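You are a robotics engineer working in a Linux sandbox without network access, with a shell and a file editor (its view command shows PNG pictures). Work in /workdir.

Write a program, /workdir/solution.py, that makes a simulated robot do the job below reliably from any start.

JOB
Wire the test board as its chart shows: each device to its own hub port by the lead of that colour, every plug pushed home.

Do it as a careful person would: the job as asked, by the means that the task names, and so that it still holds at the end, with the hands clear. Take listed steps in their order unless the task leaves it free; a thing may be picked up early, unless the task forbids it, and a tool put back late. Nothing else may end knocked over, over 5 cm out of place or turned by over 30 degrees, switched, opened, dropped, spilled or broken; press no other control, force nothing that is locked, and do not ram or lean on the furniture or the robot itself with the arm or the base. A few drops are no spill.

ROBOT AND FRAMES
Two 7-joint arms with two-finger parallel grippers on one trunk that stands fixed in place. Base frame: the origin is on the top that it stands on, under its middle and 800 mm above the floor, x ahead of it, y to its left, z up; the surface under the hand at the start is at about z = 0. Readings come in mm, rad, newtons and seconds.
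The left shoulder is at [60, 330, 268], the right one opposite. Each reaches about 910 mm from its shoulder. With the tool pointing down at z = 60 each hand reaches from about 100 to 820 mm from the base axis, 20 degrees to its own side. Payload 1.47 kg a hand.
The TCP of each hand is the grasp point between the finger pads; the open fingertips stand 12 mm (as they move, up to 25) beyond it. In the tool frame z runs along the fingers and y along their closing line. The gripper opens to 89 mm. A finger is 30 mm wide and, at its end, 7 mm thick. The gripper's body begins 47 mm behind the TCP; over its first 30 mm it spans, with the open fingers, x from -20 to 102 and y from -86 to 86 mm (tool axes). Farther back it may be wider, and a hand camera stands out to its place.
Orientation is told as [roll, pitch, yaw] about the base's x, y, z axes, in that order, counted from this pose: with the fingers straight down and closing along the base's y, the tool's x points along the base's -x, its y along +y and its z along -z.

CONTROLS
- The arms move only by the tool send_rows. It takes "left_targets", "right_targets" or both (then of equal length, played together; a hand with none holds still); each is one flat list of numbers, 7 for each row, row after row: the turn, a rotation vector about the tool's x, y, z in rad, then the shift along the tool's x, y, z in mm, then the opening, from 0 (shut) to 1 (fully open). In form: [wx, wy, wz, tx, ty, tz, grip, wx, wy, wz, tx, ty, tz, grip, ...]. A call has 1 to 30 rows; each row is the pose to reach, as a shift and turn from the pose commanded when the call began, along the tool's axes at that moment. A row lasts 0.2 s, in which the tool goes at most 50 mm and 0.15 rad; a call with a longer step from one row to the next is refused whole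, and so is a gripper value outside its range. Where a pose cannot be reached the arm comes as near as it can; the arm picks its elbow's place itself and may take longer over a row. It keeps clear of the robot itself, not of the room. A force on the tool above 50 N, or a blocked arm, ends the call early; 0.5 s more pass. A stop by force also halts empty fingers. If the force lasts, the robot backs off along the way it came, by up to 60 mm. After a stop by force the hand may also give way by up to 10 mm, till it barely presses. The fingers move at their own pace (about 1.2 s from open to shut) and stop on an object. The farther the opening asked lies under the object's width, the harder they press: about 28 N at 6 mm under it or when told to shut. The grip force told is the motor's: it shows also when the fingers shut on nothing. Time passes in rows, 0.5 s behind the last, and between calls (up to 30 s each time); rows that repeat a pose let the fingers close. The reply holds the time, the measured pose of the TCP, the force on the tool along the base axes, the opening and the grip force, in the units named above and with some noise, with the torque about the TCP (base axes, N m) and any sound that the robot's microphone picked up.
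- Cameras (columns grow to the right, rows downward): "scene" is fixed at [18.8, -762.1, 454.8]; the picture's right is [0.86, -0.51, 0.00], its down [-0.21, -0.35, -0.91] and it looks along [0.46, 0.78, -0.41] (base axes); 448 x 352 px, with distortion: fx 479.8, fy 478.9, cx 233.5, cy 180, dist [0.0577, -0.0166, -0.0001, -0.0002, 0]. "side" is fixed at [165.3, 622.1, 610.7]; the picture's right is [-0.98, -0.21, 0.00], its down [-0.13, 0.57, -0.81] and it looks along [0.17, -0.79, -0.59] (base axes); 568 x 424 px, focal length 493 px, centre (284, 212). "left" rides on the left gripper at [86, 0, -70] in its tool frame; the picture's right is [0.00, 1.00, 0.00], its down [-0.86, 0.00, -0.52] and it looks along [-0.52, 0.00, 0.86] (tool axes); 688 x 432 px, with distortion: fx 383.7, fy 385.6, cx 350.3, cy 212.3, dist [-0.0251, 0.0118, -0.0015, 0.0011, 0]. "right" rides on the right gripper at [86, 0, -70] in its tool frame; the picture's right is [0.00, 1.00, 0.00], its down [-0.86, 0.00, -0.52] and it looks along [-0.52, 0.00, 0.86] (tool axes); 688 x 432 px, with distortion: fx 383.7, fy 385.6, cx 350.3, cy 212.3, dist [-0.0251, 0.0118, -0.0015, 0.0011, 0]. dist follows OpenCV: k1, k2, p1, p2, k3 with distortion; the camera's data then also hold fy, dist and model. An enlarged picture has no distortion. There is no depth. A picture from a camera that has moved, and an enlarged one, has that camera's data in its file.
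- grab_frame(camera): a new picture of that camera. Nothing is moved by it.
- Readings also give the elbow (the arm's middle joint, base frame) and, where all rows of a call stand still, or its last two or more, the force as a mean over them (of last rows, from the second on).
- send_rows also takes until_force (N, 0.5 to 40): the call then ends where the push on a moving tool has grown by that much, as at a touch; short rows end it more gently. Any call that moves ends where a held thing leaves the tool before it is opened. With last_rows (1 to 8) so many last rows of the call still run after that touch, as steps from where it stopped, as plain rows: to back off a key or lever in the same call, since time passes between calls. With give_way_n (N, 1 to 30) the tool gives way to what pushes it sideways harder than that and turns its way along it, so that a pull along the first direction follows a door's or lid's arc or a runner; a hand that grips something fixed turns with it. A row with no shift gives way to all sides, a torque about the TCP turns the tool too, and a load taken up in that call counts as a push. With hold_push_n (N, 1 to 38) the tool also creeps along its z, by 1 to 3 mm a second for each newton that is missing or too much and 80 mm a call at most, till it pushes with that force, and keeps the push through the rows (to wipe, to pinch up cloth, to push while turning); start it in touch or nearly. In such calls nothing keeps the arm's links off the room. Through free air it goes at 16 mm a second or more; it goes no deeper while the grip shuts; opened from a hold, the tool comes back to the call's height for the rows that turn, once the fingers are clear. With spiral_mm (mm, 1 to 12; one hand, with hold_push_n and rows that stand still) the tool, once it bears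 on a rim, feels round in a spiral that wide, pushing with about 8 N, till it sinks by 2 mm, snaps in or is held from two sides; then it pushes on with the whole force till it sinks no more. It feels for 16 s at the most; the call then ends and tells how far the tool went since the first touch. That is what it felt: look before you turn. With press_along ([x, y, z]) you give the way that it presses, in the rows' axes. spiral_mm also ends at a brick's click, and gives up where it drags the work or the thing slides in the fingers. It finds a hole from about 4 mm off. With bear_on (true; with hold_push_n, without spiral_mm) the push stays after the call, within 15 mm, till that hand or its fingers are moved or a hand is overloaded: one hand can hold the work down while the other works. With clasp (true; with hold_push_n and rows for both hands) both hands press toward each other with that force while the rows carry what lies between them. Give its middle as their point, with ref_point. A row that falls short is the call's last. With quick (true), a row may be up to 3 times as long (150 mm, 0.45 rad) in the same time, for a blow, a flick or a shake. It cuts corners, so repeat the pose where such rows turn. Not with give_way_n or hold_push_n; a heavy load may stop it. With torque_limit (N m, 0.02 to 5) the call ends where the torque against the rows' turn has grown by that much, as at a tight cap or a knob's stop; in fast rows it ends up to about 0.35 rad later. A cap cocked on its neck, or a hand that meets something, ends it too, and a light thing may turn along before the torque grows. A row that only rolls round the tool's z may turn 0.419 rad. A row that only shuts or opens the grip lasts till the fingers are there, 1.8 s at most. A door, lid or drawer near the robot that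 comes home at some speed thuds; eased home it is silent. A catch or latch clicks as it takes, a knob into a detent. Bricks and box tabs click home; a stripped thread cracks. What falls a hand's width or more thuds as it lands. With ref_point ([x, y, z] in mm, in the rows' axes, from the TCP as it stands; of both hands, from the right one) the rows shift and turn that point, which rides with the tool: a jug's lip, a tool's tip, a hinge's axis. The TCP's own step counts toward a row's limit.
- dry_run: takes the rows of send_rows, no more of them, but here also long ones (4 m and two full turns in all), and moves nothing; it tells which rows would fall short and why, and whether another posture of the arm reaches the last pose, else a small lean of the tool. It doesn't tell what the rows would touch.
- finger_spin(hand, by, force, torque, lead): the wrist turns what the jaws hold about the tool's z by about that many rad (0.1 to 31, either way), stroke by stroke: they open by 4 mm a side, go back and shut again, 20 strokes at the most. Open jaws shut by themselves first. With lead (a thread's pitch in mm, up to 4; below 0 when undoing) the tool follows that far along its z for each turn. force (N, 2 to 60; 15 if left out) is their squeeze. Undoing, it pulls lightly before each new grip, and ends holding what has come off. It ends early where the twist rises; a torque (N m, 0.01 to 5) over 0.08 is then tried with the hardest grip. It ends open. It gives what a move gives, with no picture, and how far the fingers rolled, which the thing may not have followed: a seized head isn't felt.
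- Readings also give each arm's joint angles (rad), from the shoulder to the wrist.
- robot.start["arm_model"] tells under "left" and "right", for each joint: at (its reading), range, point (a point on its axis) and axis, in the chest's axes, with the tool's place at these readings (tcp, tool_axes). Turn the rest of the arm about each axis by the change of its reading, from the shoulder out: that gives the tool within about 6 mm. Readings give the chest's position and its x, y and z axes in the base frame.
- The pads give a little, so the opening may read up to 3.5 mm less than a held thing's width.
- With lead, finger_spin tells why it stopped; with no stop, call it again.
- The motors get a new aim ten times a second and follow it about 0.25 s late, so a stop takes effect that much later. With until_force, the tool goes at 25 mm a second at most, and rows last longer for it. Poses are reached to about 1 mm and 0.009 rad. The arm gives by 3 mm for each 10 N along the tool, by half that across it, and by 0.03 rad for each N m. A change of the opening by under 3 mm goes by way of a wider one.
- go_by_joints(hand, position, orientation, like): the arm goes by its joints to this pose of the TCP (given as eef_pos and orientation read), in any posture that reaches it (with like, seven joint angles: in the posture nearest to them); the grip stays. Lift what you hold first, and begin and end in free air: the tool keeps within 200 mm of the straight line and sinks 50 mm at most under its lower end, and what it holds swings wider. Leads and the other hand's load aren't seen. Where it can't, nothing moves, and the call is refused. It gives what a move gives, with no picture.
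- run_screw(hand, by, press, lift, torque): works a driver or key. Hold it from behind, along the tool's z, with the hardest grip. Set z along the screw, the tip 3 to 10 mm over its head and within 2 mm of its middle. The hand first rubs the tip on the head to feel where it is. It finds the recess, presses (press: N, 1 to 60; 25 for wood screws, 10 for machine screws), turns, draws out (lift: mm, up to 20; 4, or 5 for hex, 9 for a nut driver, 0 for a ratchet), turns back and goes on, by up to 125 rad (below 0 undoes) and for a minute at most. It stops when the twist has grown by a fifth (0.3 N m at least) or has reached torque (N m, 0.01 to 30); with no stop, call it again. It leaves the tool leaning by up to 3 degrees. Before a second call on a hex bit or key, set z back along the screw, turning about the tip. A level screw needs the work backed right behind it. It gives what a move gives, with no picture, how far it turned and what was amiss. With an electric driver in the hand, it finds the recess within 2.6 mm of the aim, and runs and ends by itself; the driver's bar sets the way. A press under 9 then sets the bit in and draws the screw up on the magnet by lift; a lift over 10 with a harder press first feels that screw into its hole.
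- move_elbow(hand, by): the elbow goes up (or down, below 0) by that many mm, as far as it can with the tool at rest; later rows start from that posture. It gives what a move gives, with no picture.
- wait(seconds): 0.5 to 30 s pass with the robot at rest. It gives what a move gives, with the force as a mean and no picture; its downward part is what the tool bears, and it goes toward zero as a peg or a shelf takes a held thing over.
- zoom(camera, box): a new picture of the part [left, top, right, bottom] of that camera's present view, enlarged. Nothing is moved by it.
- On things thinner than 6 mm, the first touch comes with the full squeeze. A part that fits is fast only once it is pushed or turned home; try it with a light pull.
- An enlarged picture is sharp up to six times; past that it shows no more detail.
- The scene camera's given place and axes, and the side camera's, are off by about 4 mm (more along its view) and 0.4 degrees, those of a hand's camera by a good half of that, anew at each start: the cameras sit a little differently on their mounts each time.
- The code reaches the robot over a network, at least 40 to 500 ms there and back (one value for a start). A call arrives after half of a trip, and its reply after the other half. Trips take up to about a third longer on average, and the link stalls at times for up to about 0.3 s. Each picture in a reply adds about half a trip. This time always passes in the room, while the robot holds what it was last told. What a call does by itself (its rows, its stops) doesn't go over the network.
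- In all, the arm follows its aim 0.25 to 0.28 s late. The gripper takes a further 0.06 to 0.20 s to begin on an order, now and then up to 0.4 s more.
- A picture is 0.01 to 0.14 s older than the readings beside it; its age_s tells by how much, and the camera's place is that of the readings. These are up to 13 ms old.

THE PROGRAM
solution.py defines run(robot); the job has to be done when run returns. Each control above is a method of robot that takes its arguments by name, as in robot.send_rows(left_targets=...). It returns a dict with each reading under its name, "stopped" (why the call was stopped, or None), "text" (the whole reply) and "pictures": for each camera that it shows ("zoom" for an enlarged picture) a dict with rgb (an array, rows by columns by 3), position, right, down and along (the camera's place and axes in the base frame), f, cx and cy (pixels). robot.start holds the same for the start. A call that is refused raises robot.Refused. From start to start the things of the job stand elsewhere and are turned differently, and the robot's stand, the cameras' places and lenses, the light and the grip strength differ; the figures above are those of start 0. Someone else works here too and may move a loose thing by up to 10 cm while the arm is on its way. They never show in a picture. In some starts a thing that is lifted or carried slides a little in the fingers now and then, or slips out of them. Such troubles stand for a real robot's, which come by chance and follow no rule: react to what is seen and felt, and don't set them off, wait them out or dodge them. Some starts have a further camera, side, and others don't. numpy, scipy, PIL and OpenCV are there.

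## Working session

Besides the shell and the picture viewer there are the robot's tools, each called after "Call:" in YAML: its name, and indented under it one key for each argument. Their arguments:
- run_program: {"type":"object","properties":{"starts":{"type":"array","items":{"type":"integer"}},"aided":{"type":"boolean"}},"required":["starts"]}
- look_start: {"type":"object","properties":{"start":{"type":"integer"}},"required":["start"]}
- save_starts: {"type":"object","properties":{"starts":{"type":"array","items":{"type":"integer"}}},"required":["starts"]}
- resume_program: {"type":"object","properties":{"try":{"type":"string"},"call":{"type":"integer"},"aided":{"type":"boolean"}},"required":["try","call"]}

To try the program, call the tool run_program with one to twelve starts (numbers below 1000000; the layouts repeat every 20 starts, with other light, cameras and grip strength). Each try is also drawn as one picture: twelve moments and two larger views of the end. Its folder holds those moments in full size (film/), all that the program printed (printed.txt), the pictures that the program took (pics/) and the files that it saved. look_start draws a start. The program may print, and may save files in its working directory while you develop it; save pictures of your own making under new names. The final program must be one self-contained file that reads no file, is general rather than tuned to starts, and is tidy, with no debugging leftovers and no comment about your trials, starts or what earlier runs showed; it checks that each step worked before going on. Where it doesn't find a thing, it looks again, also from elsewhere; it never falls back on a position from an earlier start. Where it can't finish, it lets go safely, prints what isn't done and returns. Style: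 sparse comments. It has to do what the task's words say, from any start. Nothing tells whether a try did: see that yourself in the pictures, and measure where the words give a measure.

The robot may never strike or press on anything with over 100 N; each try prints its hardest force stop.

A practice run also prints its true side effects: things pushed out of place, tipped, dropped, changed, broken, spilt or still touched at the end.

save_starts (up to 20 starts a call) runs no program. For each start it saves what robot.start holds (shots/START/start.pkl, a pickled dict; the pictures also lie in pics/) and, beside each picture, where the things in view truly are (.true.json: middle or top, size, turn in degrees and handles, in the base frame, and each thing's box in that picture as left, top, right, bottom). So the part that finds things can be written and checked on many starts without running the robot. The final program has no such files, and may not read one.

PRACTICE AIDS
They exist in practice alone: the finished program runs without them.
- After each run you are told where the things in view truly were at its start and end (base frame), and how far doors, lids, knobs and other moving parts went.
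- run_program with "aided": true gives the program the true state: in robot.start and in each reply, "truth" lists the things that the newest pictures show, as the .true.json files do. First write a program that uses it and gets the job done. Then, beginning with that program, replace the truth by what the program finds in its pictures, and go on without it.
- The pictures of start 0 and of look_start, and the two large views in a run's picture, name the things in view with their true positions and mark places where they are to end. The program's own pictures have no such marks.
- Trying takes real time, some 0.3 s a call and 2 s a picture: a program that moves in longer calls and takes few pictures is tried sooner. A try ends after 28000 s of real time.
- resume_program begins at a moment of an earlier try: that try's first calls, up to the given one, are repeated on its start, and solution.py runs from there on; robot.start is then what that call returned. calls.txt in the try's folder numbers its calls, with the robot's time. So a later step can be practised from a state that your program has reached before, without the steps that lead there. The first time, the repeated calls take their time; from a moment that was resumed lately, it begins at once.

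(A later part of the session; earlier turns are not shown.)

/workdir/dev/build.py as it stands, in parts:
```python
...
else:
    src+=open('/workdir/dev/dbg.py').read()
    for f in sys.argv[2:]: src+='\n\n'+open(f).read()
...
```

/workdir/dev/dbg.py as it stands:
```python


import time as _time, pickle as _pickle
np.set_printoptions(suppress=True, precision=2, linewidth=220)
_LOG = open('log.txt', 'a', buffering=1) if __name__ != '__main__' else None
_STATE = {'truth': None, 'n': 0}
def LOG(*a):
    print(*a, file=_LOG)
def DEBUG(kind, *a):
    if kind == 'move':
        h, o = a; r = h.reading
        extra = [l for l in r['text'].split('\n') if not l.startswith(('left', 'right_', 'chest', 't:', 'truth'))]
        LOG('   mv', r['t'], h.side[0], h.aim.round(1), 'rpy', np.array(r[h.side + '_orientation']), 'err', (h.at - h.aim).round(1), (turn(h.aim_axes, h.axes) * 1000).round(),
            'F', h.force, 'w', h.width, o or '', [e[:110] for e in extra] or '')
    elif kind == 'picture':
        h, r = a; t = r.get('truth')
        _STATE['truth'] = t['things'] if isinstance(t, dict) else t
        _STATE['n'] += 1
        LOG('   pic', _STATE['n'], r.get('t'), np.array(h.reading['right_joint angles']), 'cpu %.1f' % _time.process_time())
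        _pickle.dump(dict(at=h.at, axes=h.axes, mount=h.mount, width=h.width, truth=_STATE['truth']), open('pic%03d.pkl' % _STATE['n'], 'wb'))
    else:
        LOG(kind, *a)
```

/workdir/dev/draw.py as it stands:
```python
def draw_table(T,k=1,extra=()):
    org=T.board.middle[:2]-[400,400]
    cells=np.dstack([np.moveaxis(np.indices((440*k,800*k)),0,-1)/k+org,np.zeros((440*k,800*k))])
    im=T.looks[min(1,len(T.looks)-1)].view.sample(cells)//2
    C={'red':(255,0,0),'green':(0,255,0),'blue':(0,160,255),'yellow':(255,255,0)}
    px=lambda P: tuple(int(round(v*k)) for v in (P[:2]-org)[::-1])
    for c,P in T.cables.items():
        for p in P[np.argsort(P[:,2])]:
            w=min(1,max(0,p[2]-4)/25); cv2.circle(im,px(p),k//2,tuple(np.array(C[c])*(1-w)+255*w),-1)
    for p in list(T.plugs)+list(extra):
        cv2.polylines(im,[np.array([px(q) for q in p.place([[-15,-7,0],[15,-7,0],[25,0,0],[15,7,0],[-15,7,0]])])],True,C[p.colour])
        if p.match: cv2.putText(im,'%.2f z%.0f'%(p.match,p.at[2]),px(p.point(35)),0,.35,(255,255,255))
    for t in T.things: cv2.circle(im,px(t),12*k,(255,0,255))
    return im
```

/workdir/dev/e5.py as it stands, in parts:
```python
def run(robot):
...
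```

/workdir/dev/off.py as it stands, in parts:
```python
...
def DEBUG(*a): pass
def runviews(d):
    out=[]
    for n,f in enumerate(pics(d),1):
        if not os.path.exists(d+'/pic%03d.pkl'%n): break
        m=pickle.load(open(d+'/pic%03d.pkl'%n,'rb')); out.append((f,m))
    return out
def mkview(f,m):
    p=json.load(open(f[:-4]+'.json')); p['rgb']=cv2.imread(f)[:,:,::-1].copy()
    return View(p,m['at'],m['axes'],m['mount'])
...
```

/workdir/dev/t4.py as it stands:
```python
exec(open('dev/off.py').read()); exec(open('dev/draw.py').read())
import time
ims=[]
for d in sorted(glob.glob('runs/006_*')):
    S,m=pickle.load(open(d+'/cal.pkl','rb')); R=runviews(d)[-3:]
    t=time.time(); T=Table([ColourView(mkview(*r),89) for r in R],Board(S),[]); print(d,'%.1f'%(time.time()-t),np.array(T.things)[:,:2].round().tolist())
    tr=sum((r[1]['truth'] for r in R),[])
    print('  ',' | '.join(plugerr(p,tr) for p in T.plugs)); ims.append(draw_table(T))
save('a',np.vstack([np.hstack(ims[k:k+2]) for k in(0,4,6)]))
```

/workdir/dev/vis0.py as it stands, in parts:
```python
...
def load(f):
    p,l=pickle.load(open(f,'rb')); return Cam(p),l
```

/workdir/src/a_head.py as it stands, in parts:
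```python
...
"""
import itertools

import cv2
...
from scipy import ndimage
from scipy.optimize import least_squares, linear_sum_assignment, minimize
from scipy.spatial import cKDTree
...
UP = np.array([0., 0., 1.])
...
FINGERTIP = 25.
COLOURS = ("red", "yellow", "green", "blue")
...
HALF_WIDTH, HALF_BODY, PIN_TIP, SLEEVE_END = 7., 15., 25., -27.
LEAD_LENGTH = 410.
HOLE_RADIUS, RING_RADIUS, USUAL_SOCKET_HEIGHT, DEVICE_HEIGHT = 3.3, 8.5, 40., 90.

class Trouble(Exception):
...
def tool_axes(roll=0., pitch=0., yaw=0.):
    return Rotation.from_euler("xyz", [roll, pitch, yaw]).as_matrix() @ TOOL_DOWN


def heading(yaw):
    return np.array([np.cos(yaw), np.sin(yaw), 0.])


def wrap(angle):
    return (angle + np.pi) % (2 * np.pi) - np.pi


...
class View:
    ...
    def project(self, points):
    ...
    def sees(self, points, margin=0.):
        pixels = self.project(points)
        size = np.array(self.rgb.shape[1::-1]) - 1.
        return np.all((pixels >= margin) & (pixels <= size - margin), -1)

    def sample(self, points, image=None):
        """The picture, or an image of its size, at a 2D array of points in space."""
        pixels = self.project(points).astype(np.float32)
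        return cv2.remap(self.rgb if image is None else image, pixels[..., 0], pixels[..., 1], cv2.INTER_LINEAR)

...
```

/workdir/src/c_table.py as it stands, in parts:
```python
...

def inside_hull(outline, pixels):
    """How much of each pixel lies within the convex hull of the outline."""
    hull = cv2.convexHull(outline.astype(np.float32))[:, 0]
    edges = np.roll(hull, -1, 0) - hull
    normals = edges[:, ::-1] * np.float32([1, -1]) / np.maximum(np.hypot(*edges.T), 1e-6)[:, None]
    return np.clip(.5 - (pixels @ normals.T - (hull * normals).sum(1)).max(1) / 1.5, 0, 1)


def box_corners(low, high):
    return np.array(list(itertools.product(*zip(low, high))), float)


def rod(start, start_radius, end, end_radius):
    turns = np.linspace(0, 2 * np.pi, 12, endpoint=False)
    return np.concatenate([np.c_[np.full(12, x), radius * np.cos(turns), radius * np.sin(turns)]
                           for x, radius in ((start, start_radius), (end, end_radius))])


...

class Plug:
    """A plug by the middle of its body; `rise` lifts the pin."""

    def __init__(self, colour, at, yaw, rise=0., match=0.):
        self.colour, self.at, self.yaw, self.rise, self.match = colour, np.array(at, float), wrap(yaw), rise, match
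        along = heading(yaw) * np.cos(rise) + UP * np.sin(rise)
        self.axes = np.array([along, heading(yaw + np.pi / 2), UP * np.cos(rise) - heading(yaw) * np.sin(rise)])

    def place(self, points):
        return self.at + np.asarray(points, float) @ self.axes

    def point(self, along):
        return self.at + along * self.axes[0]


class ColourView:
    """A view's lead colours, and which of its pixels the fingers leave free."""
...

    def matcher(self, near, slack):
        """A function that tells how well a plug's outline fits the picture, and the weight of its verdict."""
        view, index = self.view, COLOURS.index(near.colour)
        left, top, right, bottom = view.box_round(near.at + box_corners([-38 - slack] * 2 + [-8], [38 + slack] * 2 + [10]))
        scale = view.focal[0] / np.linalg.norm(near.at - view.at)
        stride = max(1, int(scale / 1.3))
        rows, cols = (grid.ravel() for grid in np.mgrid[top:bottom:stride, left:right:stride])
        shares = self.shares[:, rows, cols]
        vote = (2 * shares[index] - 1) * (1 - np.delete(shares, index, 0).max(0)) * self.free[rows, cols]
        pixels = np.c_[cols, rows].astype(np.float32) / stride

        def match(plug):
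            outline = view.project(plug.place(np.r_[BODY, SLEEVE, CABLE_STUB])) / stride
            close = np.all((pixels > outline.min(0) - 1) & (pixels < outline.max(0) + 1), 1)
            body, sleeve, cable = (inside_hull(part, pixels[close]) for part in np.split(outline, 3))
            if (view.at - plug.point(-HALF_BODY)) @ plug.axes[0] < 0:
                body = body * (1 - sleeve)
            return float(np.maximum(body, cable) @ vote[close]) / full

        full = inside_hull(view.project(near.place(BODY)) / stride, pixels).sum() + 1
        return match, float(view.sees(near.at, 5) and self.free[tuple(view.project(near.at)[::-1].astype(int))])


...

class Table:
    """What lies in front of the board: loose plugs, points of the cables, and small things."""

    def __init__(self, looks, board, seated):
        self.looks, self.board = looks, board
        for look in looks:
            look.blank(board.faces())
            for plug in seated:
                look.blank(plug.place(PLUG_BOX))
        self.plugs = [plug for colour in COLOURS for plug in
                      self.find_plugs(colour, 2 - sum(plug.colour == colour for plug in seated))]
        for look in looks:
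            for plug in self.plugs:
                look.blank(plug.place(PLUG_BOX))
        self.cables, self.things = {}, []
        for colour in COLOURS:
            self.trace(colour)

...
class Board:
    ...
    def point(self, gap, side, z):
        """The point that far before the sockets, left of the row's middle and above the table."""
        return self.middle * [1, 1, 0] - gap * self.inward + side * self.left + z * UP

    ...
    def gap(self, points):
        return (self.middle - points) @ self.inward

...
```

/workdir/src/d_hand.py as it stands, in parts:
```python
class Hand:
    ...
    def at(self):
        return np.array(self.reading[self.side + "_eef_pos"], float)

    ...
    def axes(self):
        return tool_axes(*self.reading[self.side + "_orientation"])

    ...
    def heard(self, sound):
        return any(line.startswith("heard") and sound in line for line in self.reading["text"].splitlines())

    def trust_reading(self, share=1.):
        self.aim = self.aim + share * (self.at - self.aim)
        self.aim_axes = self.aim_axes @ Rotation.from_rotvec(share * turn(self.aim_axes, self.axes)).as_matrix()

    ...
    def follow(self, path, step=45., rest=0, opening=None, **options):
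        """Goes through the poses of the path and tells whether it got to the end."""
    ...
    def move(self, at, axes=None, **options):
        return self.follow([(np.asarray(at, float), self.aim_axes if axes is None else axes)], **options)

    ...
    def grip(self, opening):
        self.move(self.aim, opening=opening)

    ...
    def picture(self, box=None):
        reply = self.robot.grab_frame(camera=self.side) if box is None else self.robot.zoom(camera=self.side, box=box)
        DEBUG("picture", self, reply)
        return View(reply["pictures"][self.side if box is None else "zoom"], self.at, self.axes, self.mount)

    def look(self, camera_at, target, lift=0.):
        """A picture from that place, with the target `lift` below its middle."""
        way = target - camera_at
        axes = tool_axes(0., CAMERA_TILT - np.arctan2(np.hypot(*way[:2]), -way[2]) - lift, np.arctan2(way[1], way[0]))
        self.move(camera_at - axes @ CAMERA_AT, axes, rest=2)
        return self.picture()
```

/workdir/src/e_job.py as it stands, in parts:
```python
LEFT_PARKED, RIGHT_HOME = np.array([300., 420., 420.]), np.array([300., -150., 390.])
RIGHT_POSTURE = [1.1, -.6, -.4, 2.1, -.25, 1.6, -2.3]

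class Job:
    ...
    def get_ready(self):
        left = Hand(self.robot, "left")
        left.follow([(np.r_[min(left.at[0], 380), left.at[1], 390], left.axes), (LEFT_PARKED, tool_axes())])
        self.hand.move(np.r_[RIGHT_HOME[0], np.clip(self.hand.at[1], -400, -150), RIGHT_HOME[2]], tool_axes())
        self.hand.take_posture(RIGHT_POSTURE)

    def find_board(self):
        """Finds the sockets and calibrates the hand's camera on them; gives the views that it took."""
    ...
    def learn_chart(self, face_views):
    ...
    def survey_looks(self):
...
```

View /workdir/v/a.png

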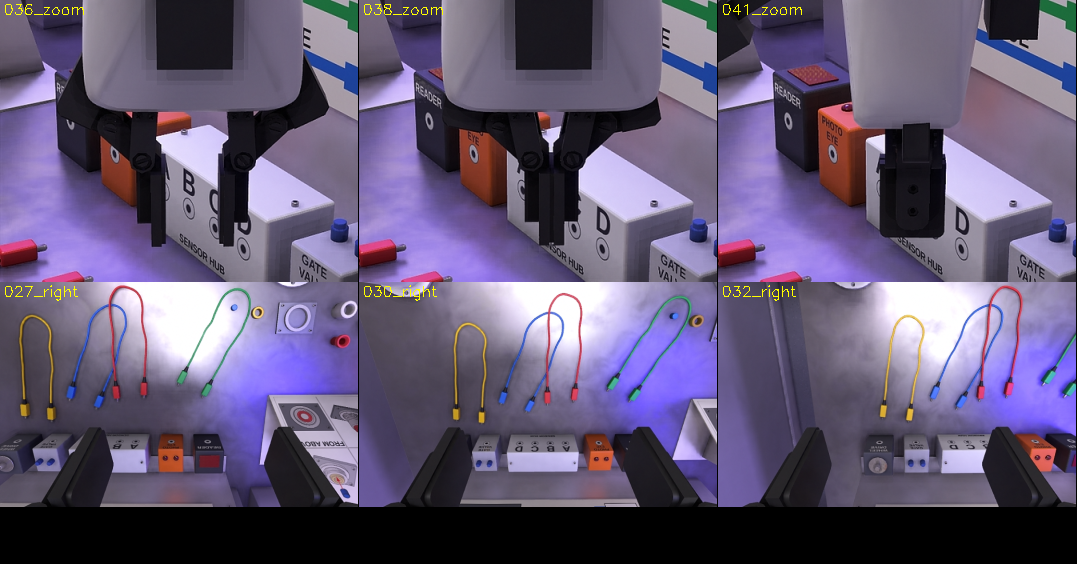

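```bash
cd /workdir && sed -i 's/tuple(np.array(C\[c\])\*(1-w)+255\*w)/(np.array(C[c])*(1.-w)+255*w).tolist()/' dev/draw.py && cat > dev/p1.py <<'EOF'
exec(open('dev/off.py').read())
import cProfile,pstats
d='runs/006_start0';S,m=pickle.load(open(d+'/cal.pkl','rb')); R=runviews(d)[-3:]
cProfile.run("T=Table([ColourView(mkview(*r),89) for r in R],Board(S),[])",'/tmp/prof')
pstats.Stats('/tmp/prof').sort_stats('tottime').print_stats(8)
EOF
python3 dev/p1.py | tail -14; python3 dev/t4.py | tail -10
```

```text
   Ordered by: internal time
   List reduced from 275 to 8 due to restriction <8>

   ncalls  tottime  percall  cumtime  percall filename:lineno(function)
    42627    1.976    0.000    1.976    0.000 {method 'reduce' of 'numpy.ufunc' objects}
    13173    1.250    0.000    3.287    0.000 sol:303(inside_hull)
     4584    1.047    0.000    1.295    0.000 sol:66(project)
     4383    1.044    0.000    7.070    0.002 sol:369(match)
    17532    0.662    0.000    3.932    0.000 sol:372(<genexpr>)


runs/006_start18 7.2 [[443.0, 547.0], [172.0, 266.0], [162.0, 218.0], [162.0, 215.0]]
   r 0.92 [-1  0  2] 1 | r 0.90 [ 0 -1  2] 1 | y 0.94 [-1 -1  1] -0 | y 0.89 [ 0 -1  1] 1 | g 0.79 [0 0 1] 1 | g 0.77 [0 0 1] 1 | b 0.93 [ 0 -1  1] 0 | b 0.91 [-1 -1  2] 0
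runs/006_start19 9.6 [[442.0, 597.0], [172.0, 317.0], [172.0, 317.0], [163.0, 268.0], [163.0, 267.0]]
   r 0.89 [0 1 2] 0 | r 0.81 [1 1 2] 1 | y 0.93 [1 1 1] -0 | y 0.92 [1 1 1] -0 | g 0.72 [0 2 1] 1 | g 0.69 [0 2 0] 0 | b 0.83 [1 1 1] -0 | b 0.82 [1 1 2] 1
runs/006_start2 7.4 [[440.0, 547.0], [171.0, 267.0], [171.0, 266.0], [163.0, 216.0], [163.0, 216.0], [728.0, 122.0]]
   r 0.90 [-1  0  1] 0 | r 0.89 [-1  1  1] 0 | y 0.98 [-1  0  0] -0 | y 0.97 [-1  0  0] -0 | g 0.79 [-1  1  0] -0 | g 0.79 [-1  1  0] 0 | b 0.88 [-1  0  1] -0 | b 0.80 [-1  0  1] 0
runs/006_start4 6.9 [[441.0, 547.0], [171.0, 267.0], [162.0, 216.0], [161.0, 217.0]]
   r 0.90 [-1  0  1] 0 | r 0.89 [0 0 1] 1 | y 0.93 [0 0 0] -0 | y 0.93 [-1  0  1] -0 | g 0.78 [0 0 0] 0 | g 0.78 [-1  1  0] 0 | b 0.88 [-1  0  1] -0 | b 0.88 [-1  0  1] -1
runs/006_start6 7.3 [[443.0, 549.0], [172.0, 265.0], [162.0, 215.0], [163.0, 216.0]]
   r 0.90 [0 0 1] 0 | r 0.90 [0 0 1] 0 | y 0.99 [ 1 -1  1] -0 | y 0.97 [ 1 -1  1] -1 | g 0.76 [1 0 0] 0 | g 0.70 [ 0 -1  2] 1 | b 0.86 [ 0 -1  1] 0 | b 0.85 [ 0 -1  2] 0
```

View /workdir/v/a.png

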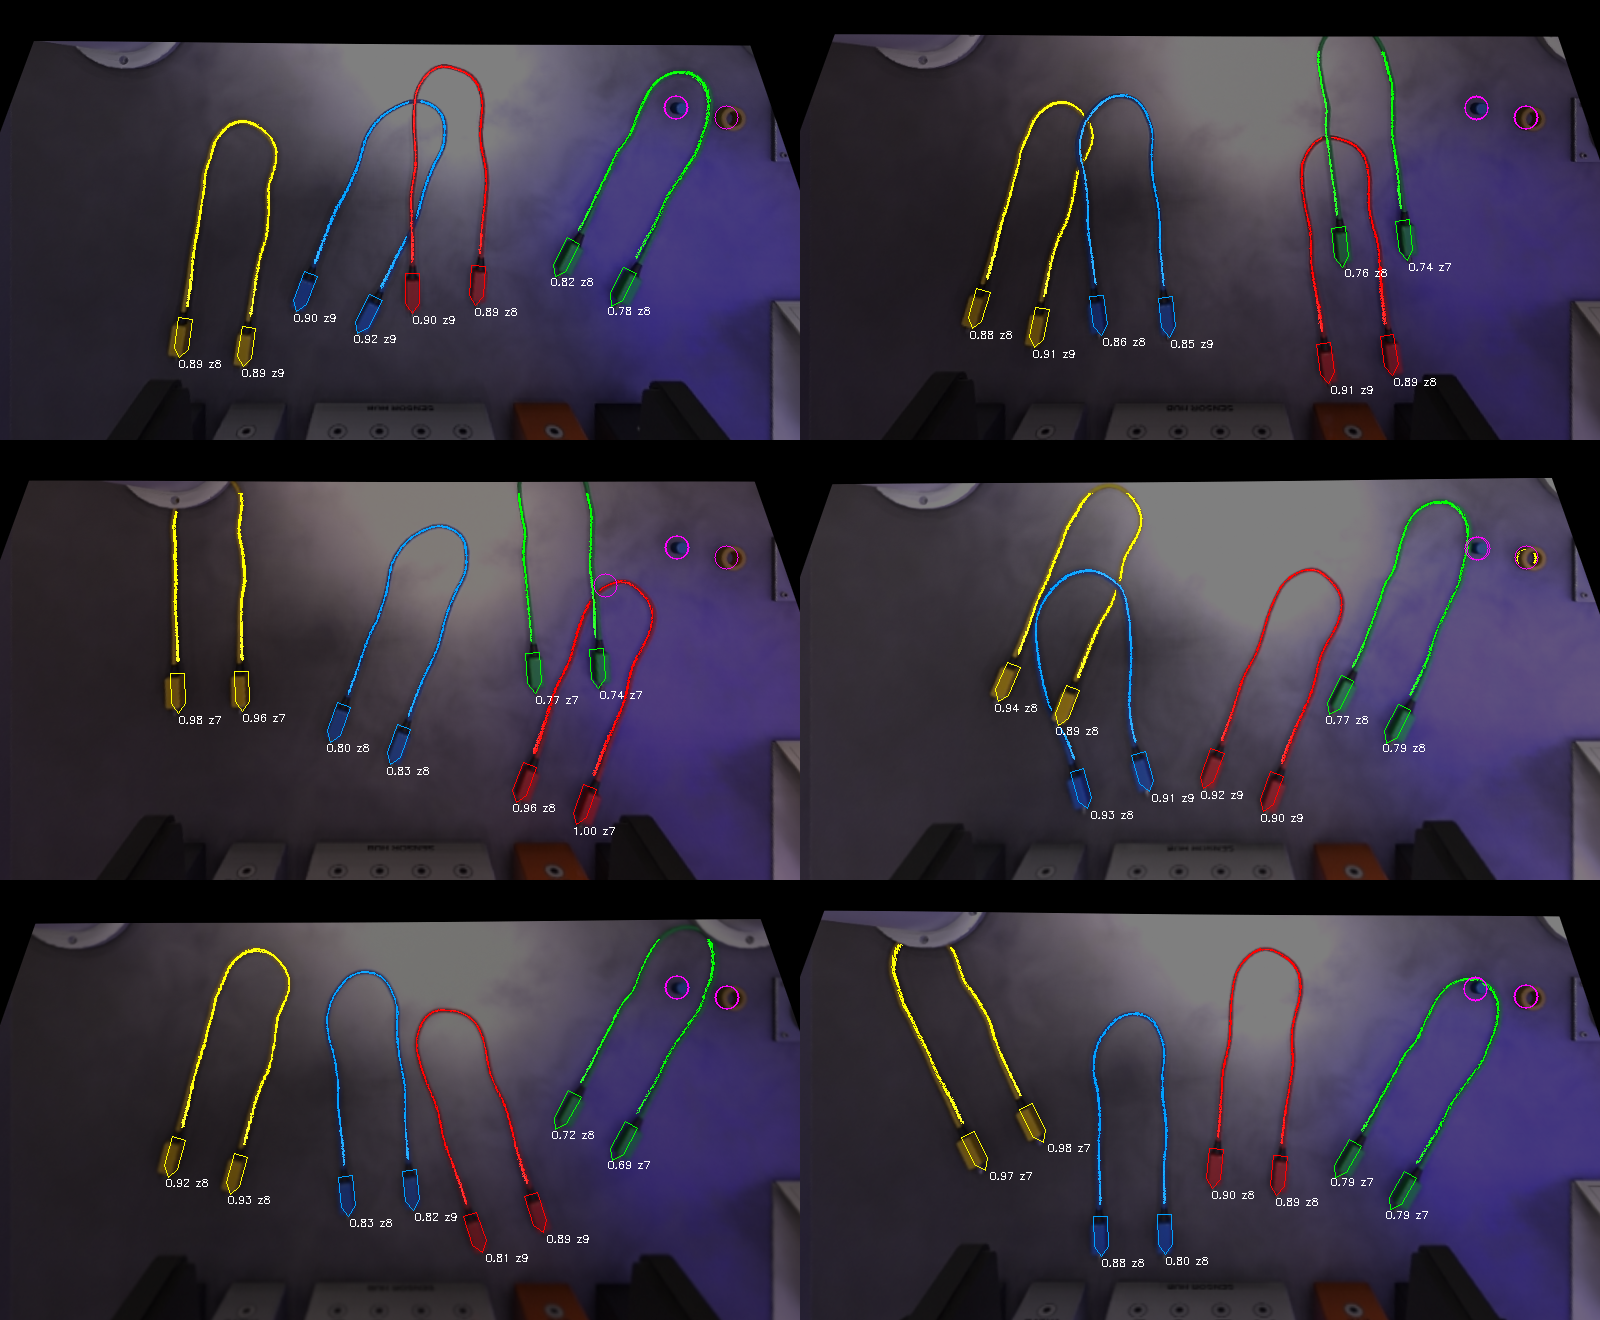

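```bash
cd /workdir && python3 - <<'EOF'
s=open('src/c_table.py').read()
a=s.index('def inside_hull'); b=s.index('def box_corners')
s=s[:a]+s[b:]
a=s.index('def rod('); b=s.index('class Plug:')
s=s[:a]+'''def grid(*axes):
    return np.array(list(itertools.product(*axes)), float)


PLUG_BOX = box_corners([-HALF_BODY - 3, -8.5, -8.5], [HALF_BODY + 2, 8.5, 8.5])


def coloured_spots(sight):
    """Points of a plug that show its colour to an eye in that direction, and their areas as seen."""
    along, across = np.linspace(-13.8, 13.8, 15), np.linspace(-5.8, 5.8, 7)
    end = grid([np.sign(sight[0]) * HALF_BODY], across, across)
    depth, radius = (np.arange(12.), np.linspace(5.2, 3.4, 12)) if sight[0] < 0 else (np.arange(10.), 2.5)
    off_axis = end[:, None, 1:] + depth[:, None] * sight[1:] / max(abs(sight[0]), .01)
    faces = [end[(np.linalg.norm(off_axis, axis=2) > radius).all(1)],
             grid(along, [np.sign(sight[1]) * 6.7], across), grid(along, across, [6.7])]
    cable = grid(SLEEVE_END - np.arange(1., 10., 2.), [-1.1, 1.1], [0.])
    areas = np.r_[np.repeat(abs(sight), [len(face) for face in faces]), np.full(len(cable), np.hypot(*sight[1:]))]
    return np.concatenate(faces + [cable]), areas / areas.sum()


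'''+s[b:]
s=s.replace('''def box_corners(low, high):
    return np.array(list(itertools.product(*zip(low, high))), float)


def grid(*axes):
    return np.array(list(itertools.product(*axes)), float)
''','''def grid(*axes):
    return np.array(list(itertools.product(*axes)), float)


def box_corners(low, high):
    return grid(*zip(low, high))
''')
a=s.index('    def matcher('); b=s.index('class Table:')
s=s[:a]+'''    def shows(self, point):
        return self.view.sees(point, 5) and self.free[tuple(self.view.project(point)[::-1].astype(int))] > 0

    def matcher(self, near):
        """A function that tells how well a plug, and variants of its pose, fit the picture."""
        view, index = self.view, COLOURS.index(near.colour)
        distance = np.linalg.norm(near.at - view.at)
        votes = (2 * self.shares[index] - 1) * (1 - np.delete(self.shares, index, 0).max(0)) * self.free
        votes = cv2.GaussianBlur(votes, (0, 0), .6 * view.focal[0] / distance)

        def match(plug, changes):
            sight = view.at - plug.at
            spots, areas = coloured_spots(plug.axes @ sight / np.linalg.norm(sight))
            turned = spots + np.cross(changes[:, None, 3:], spots)
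            points = plug.place(changes[:, None, :3] + turned)
            return view.sample(points, votes) @ areas * (distance / np.linalg.norm(points[:, 0] - view.at, axis=1)) ** .5

        return match


def climb(plug, score, steps):
    """The best pose near the plug's; `steps` are its first shifts and turns along the plug's axes."""
    changes = grid(*[(0, -step, step) if step else (0,) for step in steps])
    for _ in range(24):
        scores = score(plug, changes)
        best = changes[scores.argmax()]
        plug = Plug(plug.colour, plug.place(best[:3]), plug.yaw + best[5], plug.rise - best[4], scores.max())
        if not best.any():
            changes = changes / 2
            if changes.max() < .1:
                break
    return plug


def fit_plug(looks, near, any_yaw=False):
    """The plug pose near the given one that fits the looks best; it is taken to lie flat unless they object."""
    matchers = [look.matcher(near) for look in looks if look.shows(near.at)]
    if not matchers:
        return Plug(near.colour, near.at, near.yaw)

    def score(plug, changes):
        lift = plug.at[2] + changes[:, 2] - HALF_WIDTH
        return np.mean([match(plug, changes) for match in matchers], 0) - np.where(lift < 0, -.03, .002) * lift

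    steps = [2., 2., 2. * (len(matchers) > 1), 0, 0, .12]
    if any_yaw:
        changes = grid([-5, 0, 5], [-3, 0, 3], [0], [0], [0], [0])
        near = max((Plug(near.colour, near.at, yaw) for yaw in np.arange(-np.pi, np.pi, np.pi / 10)),
                   key=lambda plug: score(plug, changes).max())
        near = climb(near, score, steps)
        back = climb(Plug(near.colour, near.at, near.yaw + np.pi), score, np.multiply(steps, .25))
        return max(near, back, key=lambda plug: plug.match)
    return climb(near, score, steps)


'''+s[b:]
open('src/c_table.py','w').write(s)
s=open('src/a_head.py').read()
s=s.replace("least_squares, linear_sum_assignment, minimize","least_squares, linear_sum_assignment")
open('src/a_head.py','w').write(s)
EOF
python3 dev/p1.py | tail -12 | cut -c1-150; python3 dev/t4.py | cut -c1-190 | sed 's/\[\[.*//'
```

```text
   ncalls  tottime  percall  cumtime  percall filename:lineno(function)
     1456    1.638    0.001    1.793    0.001 sol:66(project)
     1536    0.301    0.000    0.302    0.000 sol:335(place)
     1282    0.298    0.000    2.896    0.002 sol:368(match)
     1354    0.239    0.000    0.239    0.000 {remap}
     6630    0.168    0.000    0.168    0.000 {method 'reduce' of 'numpy.ufunc' objects}
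    12971    0.147    0.000    0.147    0.000 {built-in method numpy.array}
     1282    0.143    0.000    0.608    0.000 sol:314(coloured_spots)


runs/006_start0 4.7 
   r 0.85 [0 0 1] 0 | r 0.84 [0 0 1] 0 | y 0.88 [-1  0  0] -2 | y 0.87 [-1  0  1] -1 | g 0.73 [0 1 1] 1 | g 0.69 [-1  1  0] 1 | b 0.88 [0 0 1] -0 | b 0.88 [-1  0  2] 0
runs/006_start12 4.6 
   r 0.89 [-1  0  1] 1 | r 0.87 [-1  0  0] 2 | y 0.89 [-1  0  0] -1 | y 0.88 [-1  0  1] -1 | g 0.71 [-1  0  0] 0 | g 0.69 [-1  0  0] 1 | b 0.82 [-1  0  1] -1 | b 0.80 [-1  0  1] 0
runs/006_start13 4.1 
   r 0.89 [0 0 1] 2 | r 0.85 [0 0 1] 1 | y 0.90 [0 0 0] -0 | y 0.88 [0 0 0] -0 | g 0.67 [0 0 0] 1 | g 0.67 [-1  0  0] -0 | b 0.86 [1 0 0] -1 | b 0.83 [0 0 1] -0
runs/006_start14 5.2 
   r 0.89 [1 0 1] 1 | r 0.86 [ 1 -1  0] 1 | y 0.90 [ 1 -1  0] -0 | y 0.89 [ 1 -1  0] 0 | g 0.72 [ 1 -1  1] 1 | g 0.68 [ 0 -1  1] 1 | b 0.88 [ 1 -1  0] 0 | b 0.86 [1 0 0] -0
runs/006_start16 4.7 
   r 0.92 [2 0 0] 1 | r 0.91 [1 0 0] 1 | y 0.91 [ 1 -1  0] -1 | y 0.91 [ 1 -1  0] -1 | g 0.72 [0 0 0] 0 | g 0.68 [ 1 -1  0] -1 | b 0.79 [ 1 -1  0] 0 | b 0.78 [ 0 -1  0] 1
runs/006_start18 2.7 
   r 0.86 [0 0 1] 1 | r 0.85 [ 0 -1  1] 1 | y 0.93 [ 0 -1  0] -0 | y 0.87 [ 0 -1  1] 0 | g 0.71 [0 0 0] 0 | g 0.70 [0 0 1] 1 | b 0.89 [ 0 -1  0] -0 | b 0.87 [ 0 -1  1] 0
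runs/006_start19 3.1 
   r 0.88 [0 2 2] 1 | r 0.79 [1 1 2] 0 | y 0.91 [2 0 0] -1 | y 0.89 [1 1 1] -1 | g 0.64 [1 1 0] -0 | g 0.62 [1 2 0] 1 | b 0.78 [1 1 1] 0 | b 0.78 [1 1 1] 1
runs/006_start2 2.7 
   r 0.85 [-1  0  0] 0 | r 0.85 [-1  1  0] 0 | y 0.89 [-1  0  0] -1 | y 0.89 [-1  0  0] -1 | g 0.72 [-1  1  0] 0 | g 0.71 [-1  1  0] 0 | b 0.85 [-1  0  0] -1 | b 0.78 [0 0 1] 0
runs/006_start4 2.3 
   r 0.87 [-1  0  1] 1 | r 0.85 [0 1 0] 1 | y 0.92 [0 0 0] -1 | y 0.90 [-1  0  0] -0 | g 0.73 [0 0 0] 0 | g 0.71 [-1  1  0] 1 | b 0.85 [-1  0  0] -1 | b 0.82 [0 0 0] -1
runs/006_start6 3.8 
   r 0.87 [0 0 1] 0 | r 0.86 [0 0 1] 1 | y 0.94 [ 1 -1  0] -1 | y 0.93 [ 1 -1  0] -1 | g 0.69 [1 0 0] 1 | g 0.60 [ 0 -1  2] 2 | b 0.84 [ 1 -1  1] -1 | b 0.83 [ 0 -1  1] -0
```

```bash
cd /workdir && cat > src/e_plan.py <<'EOF'


class Grasp:
    """How the fingers take a plug: `along` it from its middle, at a yaw and an opening of their own."""

    def __init__(self, plug, along, yaw, opening):
        self.plug, self.along, self.yaw, self.opening = plug, along, yaw, opening
        self.axes = tool_axes(yaw=yaw)
        self.tips = plug.point(along) - GRIP_DEPTH * UP
        self.at = self.tips + FINGERTIP * UP

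    def in_the_way(self, points):
        """Which points the fingers would meet, or shut in, on their way down."""
        ahead, aside, height = (points - self.tips) @ heading(self.yaw), abs((points - self.tips) @ heading(self.yaw + np.pi / 2)), points[:, 2] - self.tips[2]
        half = self.opening / 2 + np.where(height < 10, 7, 14)
        return (abs(ahead) < 16) & (aside < half + 1) & (height > 1)

    def clears(self, board):
        half = self.opening / 2
        parts = [box_corners([-15, -half - 14, 0], [15, half + 14, 58]), box_corners([-15, -half - 45, 58], [15, half + 45, 72]),
                 box_corners([-20, -62, 72], [102, 62, 73])]
        corners = self.tips + np.concatenate(parts) * [1, 1, -1] @ self.axes.T
        return not np.any((board.gap(corners) < 3) & (corners[:, 2] < DEVICE_HEIGHT))


def obstacles(table, plug):
    """Points on the tops of all that lies about a plug, but for its own cable's end."""
    points = [np.zeros((0, 3))]
    for colour, cable in table.cables.items():
        along, aside, above = ((cable - plug.at) @ plug.axes.T).T
        own = (colour == plug.colour) & (along < 20) & (along > -45) & (abs(aside) < 8) & (above < 8)
        points += [cable[~own] + side * CABLE_RADIUS * plug.axes[1] + CABLE_RADIUS * UP for side in (-1, 1)]
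    top = grid(np.arange(SLEEVE_END, PIN_TIP, 2.), np.linspace(-1, 1, 5), [1.])
    top[:, 1:] *= np.select([top[:, :1] < -HALF_BODY, top[:, :1] > HALF_BODY], [4.5, 2.5], HALF_WIDTH)
    return np.concatenate(points + [other.place(top) for other in table.plugs + table.seated if other is not plug])


def grasps(table, plug):
    """Ways to take the plug, the best first, each with how much is in its way."""
    points, ways = obstacles(table, plug), []
    points = points[np.linalg.norm((points - plug.at)[:, :2], axis=1) < 70]
    skew = np.sign(wrap(table.board.yaw - plug.yaw))
    for along, off, slack in itertools.product((-5., -11.), (0., .17, .34), (11., 5.)):
        opening = 2 * HALF_WIDTH / np.cos(off) + 30 * np.tan(off) + slack
        grasp = Grasp(plug, along, plug.yaw + skew * off, opening)
        if grasp.clears(table.board):
            count = int(grasp.in_the_way(points).sum())
            ways.append((count + 2 * (along != -5) + 20 * off + (slack != 11), count, grasp))
    return [way[1:] for way in sorted(ways, key=lambda way: way[0])]


def cable_line(first, second):
    """About where a lead's cable lies between its two plugs."""
    ends = [plug.point(SLEEVE_END)[:2] for plug in (first, second)]
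    bends = [plug.point(SLEEVE_END - 45)[:2] for plug in (first, second)]
    back = -(first.axes[0] + second.axes[0])[:2]
    across = (bends[1] - bends[0])[::-1] * [1, -1]
    half_span = np.linalg.norm(across) / 2 + 1e-6
    depth = np.sqrt(max((LEAD_LENGTH / 2 - 45) ** 2 - half_span ** 2, 0))
    apex = np.mean(bends, 0) + np.sign(across @ back) * across / (2 * half_span) * depth
    corners = [ends[0], bends[0], apex, bends[1], ends[1]]
    return np.concatenate([np.linspace(a, b, 16) for a, b in zip(corners, corners[1:])])


def rank_moves(table, chart, filled):
    """The moves (plug, socket) that can come next, by the least cost of the job that begins with them."""
    board, plugs = table.board, table.plugs

    @functools.lru_cache(None)
    def hazards(index, socket, other_socket):
        """The cost of the move itself, and of what its cable would do to each plug that is still loose."""
        plug, home = plugs[index], board.home(plugs[index].colour, socket)
        partners = [other for other in plugs if other.colour == plug.colour and other is not plug]
        way = np.linalg.norm((home.at - plug.at)[:2]) / 100
        if other_socket is not None:
            partner, cost = board.home(plug.colour, other_socket), .03 * way
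        else:
            partner, cost = partners[0] if partners else plug, .25 * way ** 2
            leftward = (plug.at - partner.at) @ board.left > 0
            cost += .5 * (leftward != (socket == min(chart[plug.colour])))
        line = cable_line(home, partner)
        gaps = np.array([np.linalg.norm(line - other.at[:2], axis=1).min() for other in plugs])
        return cost, np.exp(-(gaps / 42) ** 2) * [other.colour != plug.colour for other in plugs]

    def moves(loose, taken):
        for index in loose:
            pair = chart[plugs[index].colour]
            for socket, other in (pair, pair[::-1]):
                if socket not in taken:
                    cost, covers = hazards(index, socket, other if other in taken else None)
                    rest = loose - {index}
                    yield cost + covers[list(rest)].sum() + least(rest, taken | {socket}), index, socket

    @functools.lru_cache(None)
    def least(loose, taken):
        return min((move[0] for move in moves(loose, taken)), default=0.)

    return [(cost, plugs[index], socket) for cost, index, socket in
            sorted(moves(frozenset(range(len(plugs))), frozenset(filled)))]
EOF
git mv src/e_job.py src/f_job.py 2>/dev/null || mv src/e_job.py src/f_job.py
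python3 - <<'EOF'
s=open('/workdir/src/a_head.py').read()
s=s.replace('import itertools\n','import functools\nimport itertools\n').replace('LEAD_LENGTH = 410.\n','LEAD_LENGTH, CABLE_RADIUS = 410., 2.2\nGRIP_DEPTH = 1.5\n')
open('/workdir/src/a_head.py','w').write(s)
s=open('/workdir/src/c_table.py').read()
s=s.replace('self.looks, self.board = looks, board\n','self.looks, self.board, self.seated = looks, board, seated\n')
open('/workdir/src/c_table.py','w').write(s)
EOF
cat >> src/f_job.py <<'EOF'

    def survey(self):
        """The table, and the plugs that stand in their sockets."""
        looks, seated = self.survey_looks(), {}
        for colour, pair in self.chart.items():
            for socket in pair:
                home = self.board.home(colour, socket)
                plug = fit_plug(looks, home, flat=False)
                along, aside, above = home.axes @ (plug.at - home.at)
                DEBUG("seat?", colour, socket, round(plug.match, 2), np.array([along, aside, above]))
                if plug.match > .4 and -11 < along < 5 and abs(aside) < 4 and abs(above) < 7:
                    seated[socket] = plug
        table = Table(looks, self.board, list(seated.values()))
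        DEBUG("table", table)
        return table, seated

    def take(self, table, plug):
        """Looks closely and grips the plug; gives the grasp, or None."""
        hand = self.hand
        count, grasp = grasps(table, plug)[0]
        above = grasp.at * [1, 1, 0] + HOVER * UP
        hand.follow([(above + 60 * UP, grasp.axes), (above, grasp.axes)], opening=grasp.opening, rest=2)
        close = fit_plug([ColourView(hand.picture(), hand.width)], plug)
        DEBUG("close", plug, close, count, grasp)
        if close.match < .4 or np.linalg.norm(close.at - plug.at) > 6:
            return None
        grasp = Grasp(close, grasp.along, grasp.yaw + wrap(close.yaw - plug.yaw), grasp.opening)
        hand.move(grasp.at * [1, 1, 0] + (FINGERTIP + 55) * UP, grasp.axes)
        hand.move(grasp.at + 12 * UP, step=5., until_force=5)
        hand.trust_reading()
        hand.move(grasp.at, grasp.axes, step=4., until_force=5)
        if hand.at[2] < grasp.at[2] + 4:
            hand.grip(0.)
            if abs(hand.width - 2 * HALF_WIDTH) < 1.3:
                return grasp
            hand.grip(grasp.opening)
        hand.move(above)
        return None

    def seat(self, table, grasp, socket):
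        hand, board = self.hand, self.board
        axes = tool_axes(yaw=board.yaw)
        held = np.array([grasp.along, 0., hand.at[2] - grasp.plug.at[2]])
        home = board.home(grasp.plug.colour, socket).place(held)
        ready = home - 18 * board.inward
        lifted = hand.aim * [1, 1, 0] + CARRY * UP
        lifted -= max(0., 50 - board.gap(lifted)) * board.inward
        path = [(lifted, hand.aim_axes), (ready * [1, 1, 0] - 12 * board.inward + CARRY * UP, axes), (ready - 6 * board.inward, axes)]
        done = hand.follow(path, step=5., until_force=6)
        DEBUG("carried", done)
        if not done:
            raise Trouble("snag")
        hand.move(ready, step=3., rest=1)
        hand.picture([250, 200, 450, 380])
        hand.trust_reading()
        hand.move(home + 8 * board.inward, axes, step=2., until_force=25)
        DEBUG("seated", socket, hand.heard("snap"), hand.at - home)
        hand.grip(24.)
        hand.follow([(hand.aim - 3 * board.inward, axes), (hand.aim - 6 * board.inward + 70 * UP, axes)], step=20.)

    def wire(self):
        for _ in range(11):
            table, seated = self.survey()
            if len(seated) == len(self.board.sockets):
                return
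            options = []
            for cost, plug, socket in rank_moves(table, self.chart, seated):
                ways = grasps(table, plug)
                if ways and ways[0][0] < 6:
                    options.append((cost, plug, socket))
            DEBUG("options", [(round(c, 2), p.colour, p.at[1].round(), s) for c, p, s in options[:5]])
            if not options:
                raise Trouble("no free plug")
            _, plug, socket = options[0]
            grasp = self.take(table, plug)
            if grasp:
                self.seat(table, grasp, socket)
EOF
python3 - <<'EOF'
s=open('/workdir/src/f_job.py').read()
s=s.replace("RIGHT_POSTURE = [","HOVER, CARRY = 125., 100.\nRIGHT_POSTURE = [")
open('/workdir/src/f_job.py','w').write(s)
s=open('/workdir/src/c_table.py').read()
s=s.replace("def fit_plug(looks, near, any_yaw=False):","def fit_plug(looks, near, any_yaw=False, flat=True):")
s=s.replace("- np.where(lift < 0, -.03, .002) * lift","- flat * np.where(lift < 0, -.03, .002) * lift")
open('/workdir/src/c_table.py','w').write(s)
s=open('/workdir/dev/dbg.py').read()
s=s.replace("""    else:
        LOG(kind, *a)""","""    elif kind == 'table':
        T = a[0]
        cv2.imwrite('table%03d.png' % _STATE['n'], draw_table(T, 1, T.seated)[..., ::-1])
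        looks, T.looks = T.looks, None
        _pickle.dump(dict(plugs=[vars(p) for p in T.plugs], seated=[vars(p) for p in T.seated], cables=T.cables, things=T.things, sockets=T.board.sockets), open('table%03d.pkl' % _STATE['n'], 'wb'))
        T.looks = looks
        LOG('table', _STATE['n'], ' | '.join('%s@%s' % (plugerr(p), p.at[:2].round()) for p in T.plugs))
    elif kind == 'close':
        LOG('close', plugerr(a[0]), '->', plugerr(a[1]), a[2], a[3].along, round(a[3].yaw, 2), round(a[3].opening, 1))
    else:
        LOG(kind, *a)
def plugerr(p):
    ts = [t for t in _STATE['truth'] or [] if t['name'] == p.colour + ' plug']
    if not ts: return '%s %.2f' % (p.colour[0], p.match)
    t = min(ts, key=lambda t: np.linalg.norm(p.at - t['centre']))
    return '%s %.2f %s %.0f' % (p.colour[0], p.match, np.round(p.point(-1) - t['centre']).astype(int), np.degrees(wrap(p.yaw - np.radians(t['yaw'] + 90))))
""")
s=s.replace("if not l.startswith(('left', 'right_', 'chest', 't:', 'truth'))","if not l.startswith(('left', 'right_', 'chest', 't:', 'truth', 'right joints allow'))")
open('/workdir/dev/dbg.py','w').write(s)
s=open('/workdir/dev/build.py').read()
s=s.replace("src+=open('/workdir/dev/dbg.py').read()","src+=open('/workdir/dev/dbg.py').read()+open('/workdir/dev/draw.py').read()")
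open('/workdir/dev/build.py','w').write(s)
EOF
cat > dev/e6.py <<'EOF'
def run(robot):
    job=Job(robot); job.get_ready(); views=job.find_board(); job.learn_chart(views)
    _pickle.dump((job.board.sockets,job.hand.mount),open('cal.pkl','wb'))
    try: job.wire(); print('done')
    except Trouble as t: print(t)
EOF
cat > dev/t7.py <<'EOF'
exec(open('dev/off.py').read())
import time
chart={'red': (2, 6), 'yellow': (3, 0), 'green': (4, 1), 'blue': (5, 7)}
for d in sorted(glob.glob('runs/006_*')):
    S,m=pickle.load(open(d+'/cal.pkl','rb')); R=runviews(d)[-3:]
    T=Table([ColourView(mkview(*r),89) for r in R],Board(S),[])
    t=time.time(); print(d,[(g[0][0],g[0][1].opening) if g else None for g in (grasps(T,p) for p in T.plugs)])
    print('   ',[(round(float(c),2),p.colour[0],int(p.at[1]),s) for c,p,s in rank_moves(T,chart,[])[:5]],time.time()-t)
EOF
python3 dev/t7.py | sed 's/np.float64//g'; python3 dev/build.py dev dev/e6.py
```

```text
runs/006_start0 [(0, (19.0)), (0, (25.0)), (0, (25.0)), (0, (25.0)), (0, (25.0)), (0, (25.0)), (0, (25.0)), (0, (25.0))]
    [(4.83, 'r', -47, 2), (4.93, 'r', 17, 2), (5.11, 'g', 106, 1), (5.46, 'y', -213, 3), (5.47, 'b', -155, 5)] 0.19722700119018555
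runs/006_start12 [(0, (25.0)), (0, (25.0)), (0, (25.0)), (0, (25.0)), (0, (25.0)), (0, (25.0)), (0, (25.0)), (0, (25.0))]
    [(4.04, 'b', -93, 5), (4.05, 'r', 129, 2), (4.27, 'y', -220, 3), (4.67, 'y', -281, 3), (4.98, 'g', 80, 4)] 0.26062488555908203
runs/006_start13 [(0, (30.354469663551814)), (0, (25.0)), (0, (25.0)), (0, (25.0)), (92, (19.0)), (2, (25.0)), (0, (25.0)), (0, (25.0))]
    [(4.64, 'b', -67, 5), (4.64, 'g', 132, 1), (4.74, 'r', 87, 2), (5.1, 'g', 69, 4), (5.23, 'g', 69, 1)] 0.1718912124633789
runs/006_start14 [(0, (25.0)), (0, (25.0)), (0, (25.0)), (0, (25.0)), (0, (25.0)), (0, (25.0)), (0, (25.0)), (0, (25.0))]
    [(4.86, 'g', 24, 1), (4.86, 'r', -146, 2), (4.87, 'b', -200, 5), (4.95, 'g', -38, 1), (5.91, 'g', -38, 4)] 0.1497969627380371
runs/006_start16 [(0, (25.0)), (0, (25.0)), (0, (25.0)), (0, (25.0)), (0, (25.0)), (0, (25.0)), (0, (25.0)), (0, (25.0))]
    [(5.98, 'b', -172, 5), (6.28, 'y', -269, 3), (6.35, 'b', -112, 5), (6.53, 'r', 73, 2), (6.58, 'y', -333, 3)] 0.12318038940429688
runs/006_start18 [(0, (25.0)), (0, (25.0)), (0, (25.0)), (1, (19.0)), (0, (25.0)), (0, (25.0)), (0, (25.0)), (0, (25.0))]
    [(3.72, 'r', -48, 2), (3.73, 'g', 136, 1), (4.12, 'g', 79, 1), (4.69, 'y', -193, 3), (4.73, 'b', -118, 5)] 0.11252808570861816
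runs/006_start19 [(0, (25.0)), (0, (25.0)), (0, (25.0)), (0, (25.0)), (0, (25.0)), (0, (25.0)), (0, (25.0)), (0, (25.0))]
    [(4.76, 'b', -62, 5), (5.39, 'y', -173, 3), (5.47, 'r', 65, 2), (5.66, 'y', -235, 3), (5.84, 'g', 214, 1)] 0.10504817962646484
runs/006_start2 [(0, (25.0)), (0, (25.0)), (0, (25.0)), (0, (25.0)), (0, (25.0)), (0, (25.0)), (0, (25.0)), (0, (25.0))]
    [(3.86, 'r', 19, 2), (3.87, 'r', -44, 2), (3.95, 'g', 88, 1), (4.09, 'b', -94, 5), (4.4, 'r', -44, 6)] 0.1436004638671875
runs/006_start4 [(0, (25.0)), (0, (25.0)), (0, (25.0)), (0, (25.0)), (0, (25.0)), (0, (25.0)), (0, (30.354469663551814)), (0, (25.0))]
    [(3.78, 'b', -83, 5), (3.86, 'r', -21, 2), (4.39, 'r', 41, 2), (4.52, 'r', -21, 6), (4.63, 'y', -229, 3)] 0.178206205368042
runs/006_start6 [(0, (25.0)), (0, (25.0)), (0, (25.0)), (0, (25.0)), (0, (25.0)), (0, (25.0)), (0, (25.0)), (0, (25.0))]
    [(3.94, 'r', 9, 2), (4.07, 'g', 185, 1), (4.09, 'r', -54, 2), (4.23, 'b', -114, 5), (4.36, 'g', 123, 1)] 0.18293452262878418
905 lines
```

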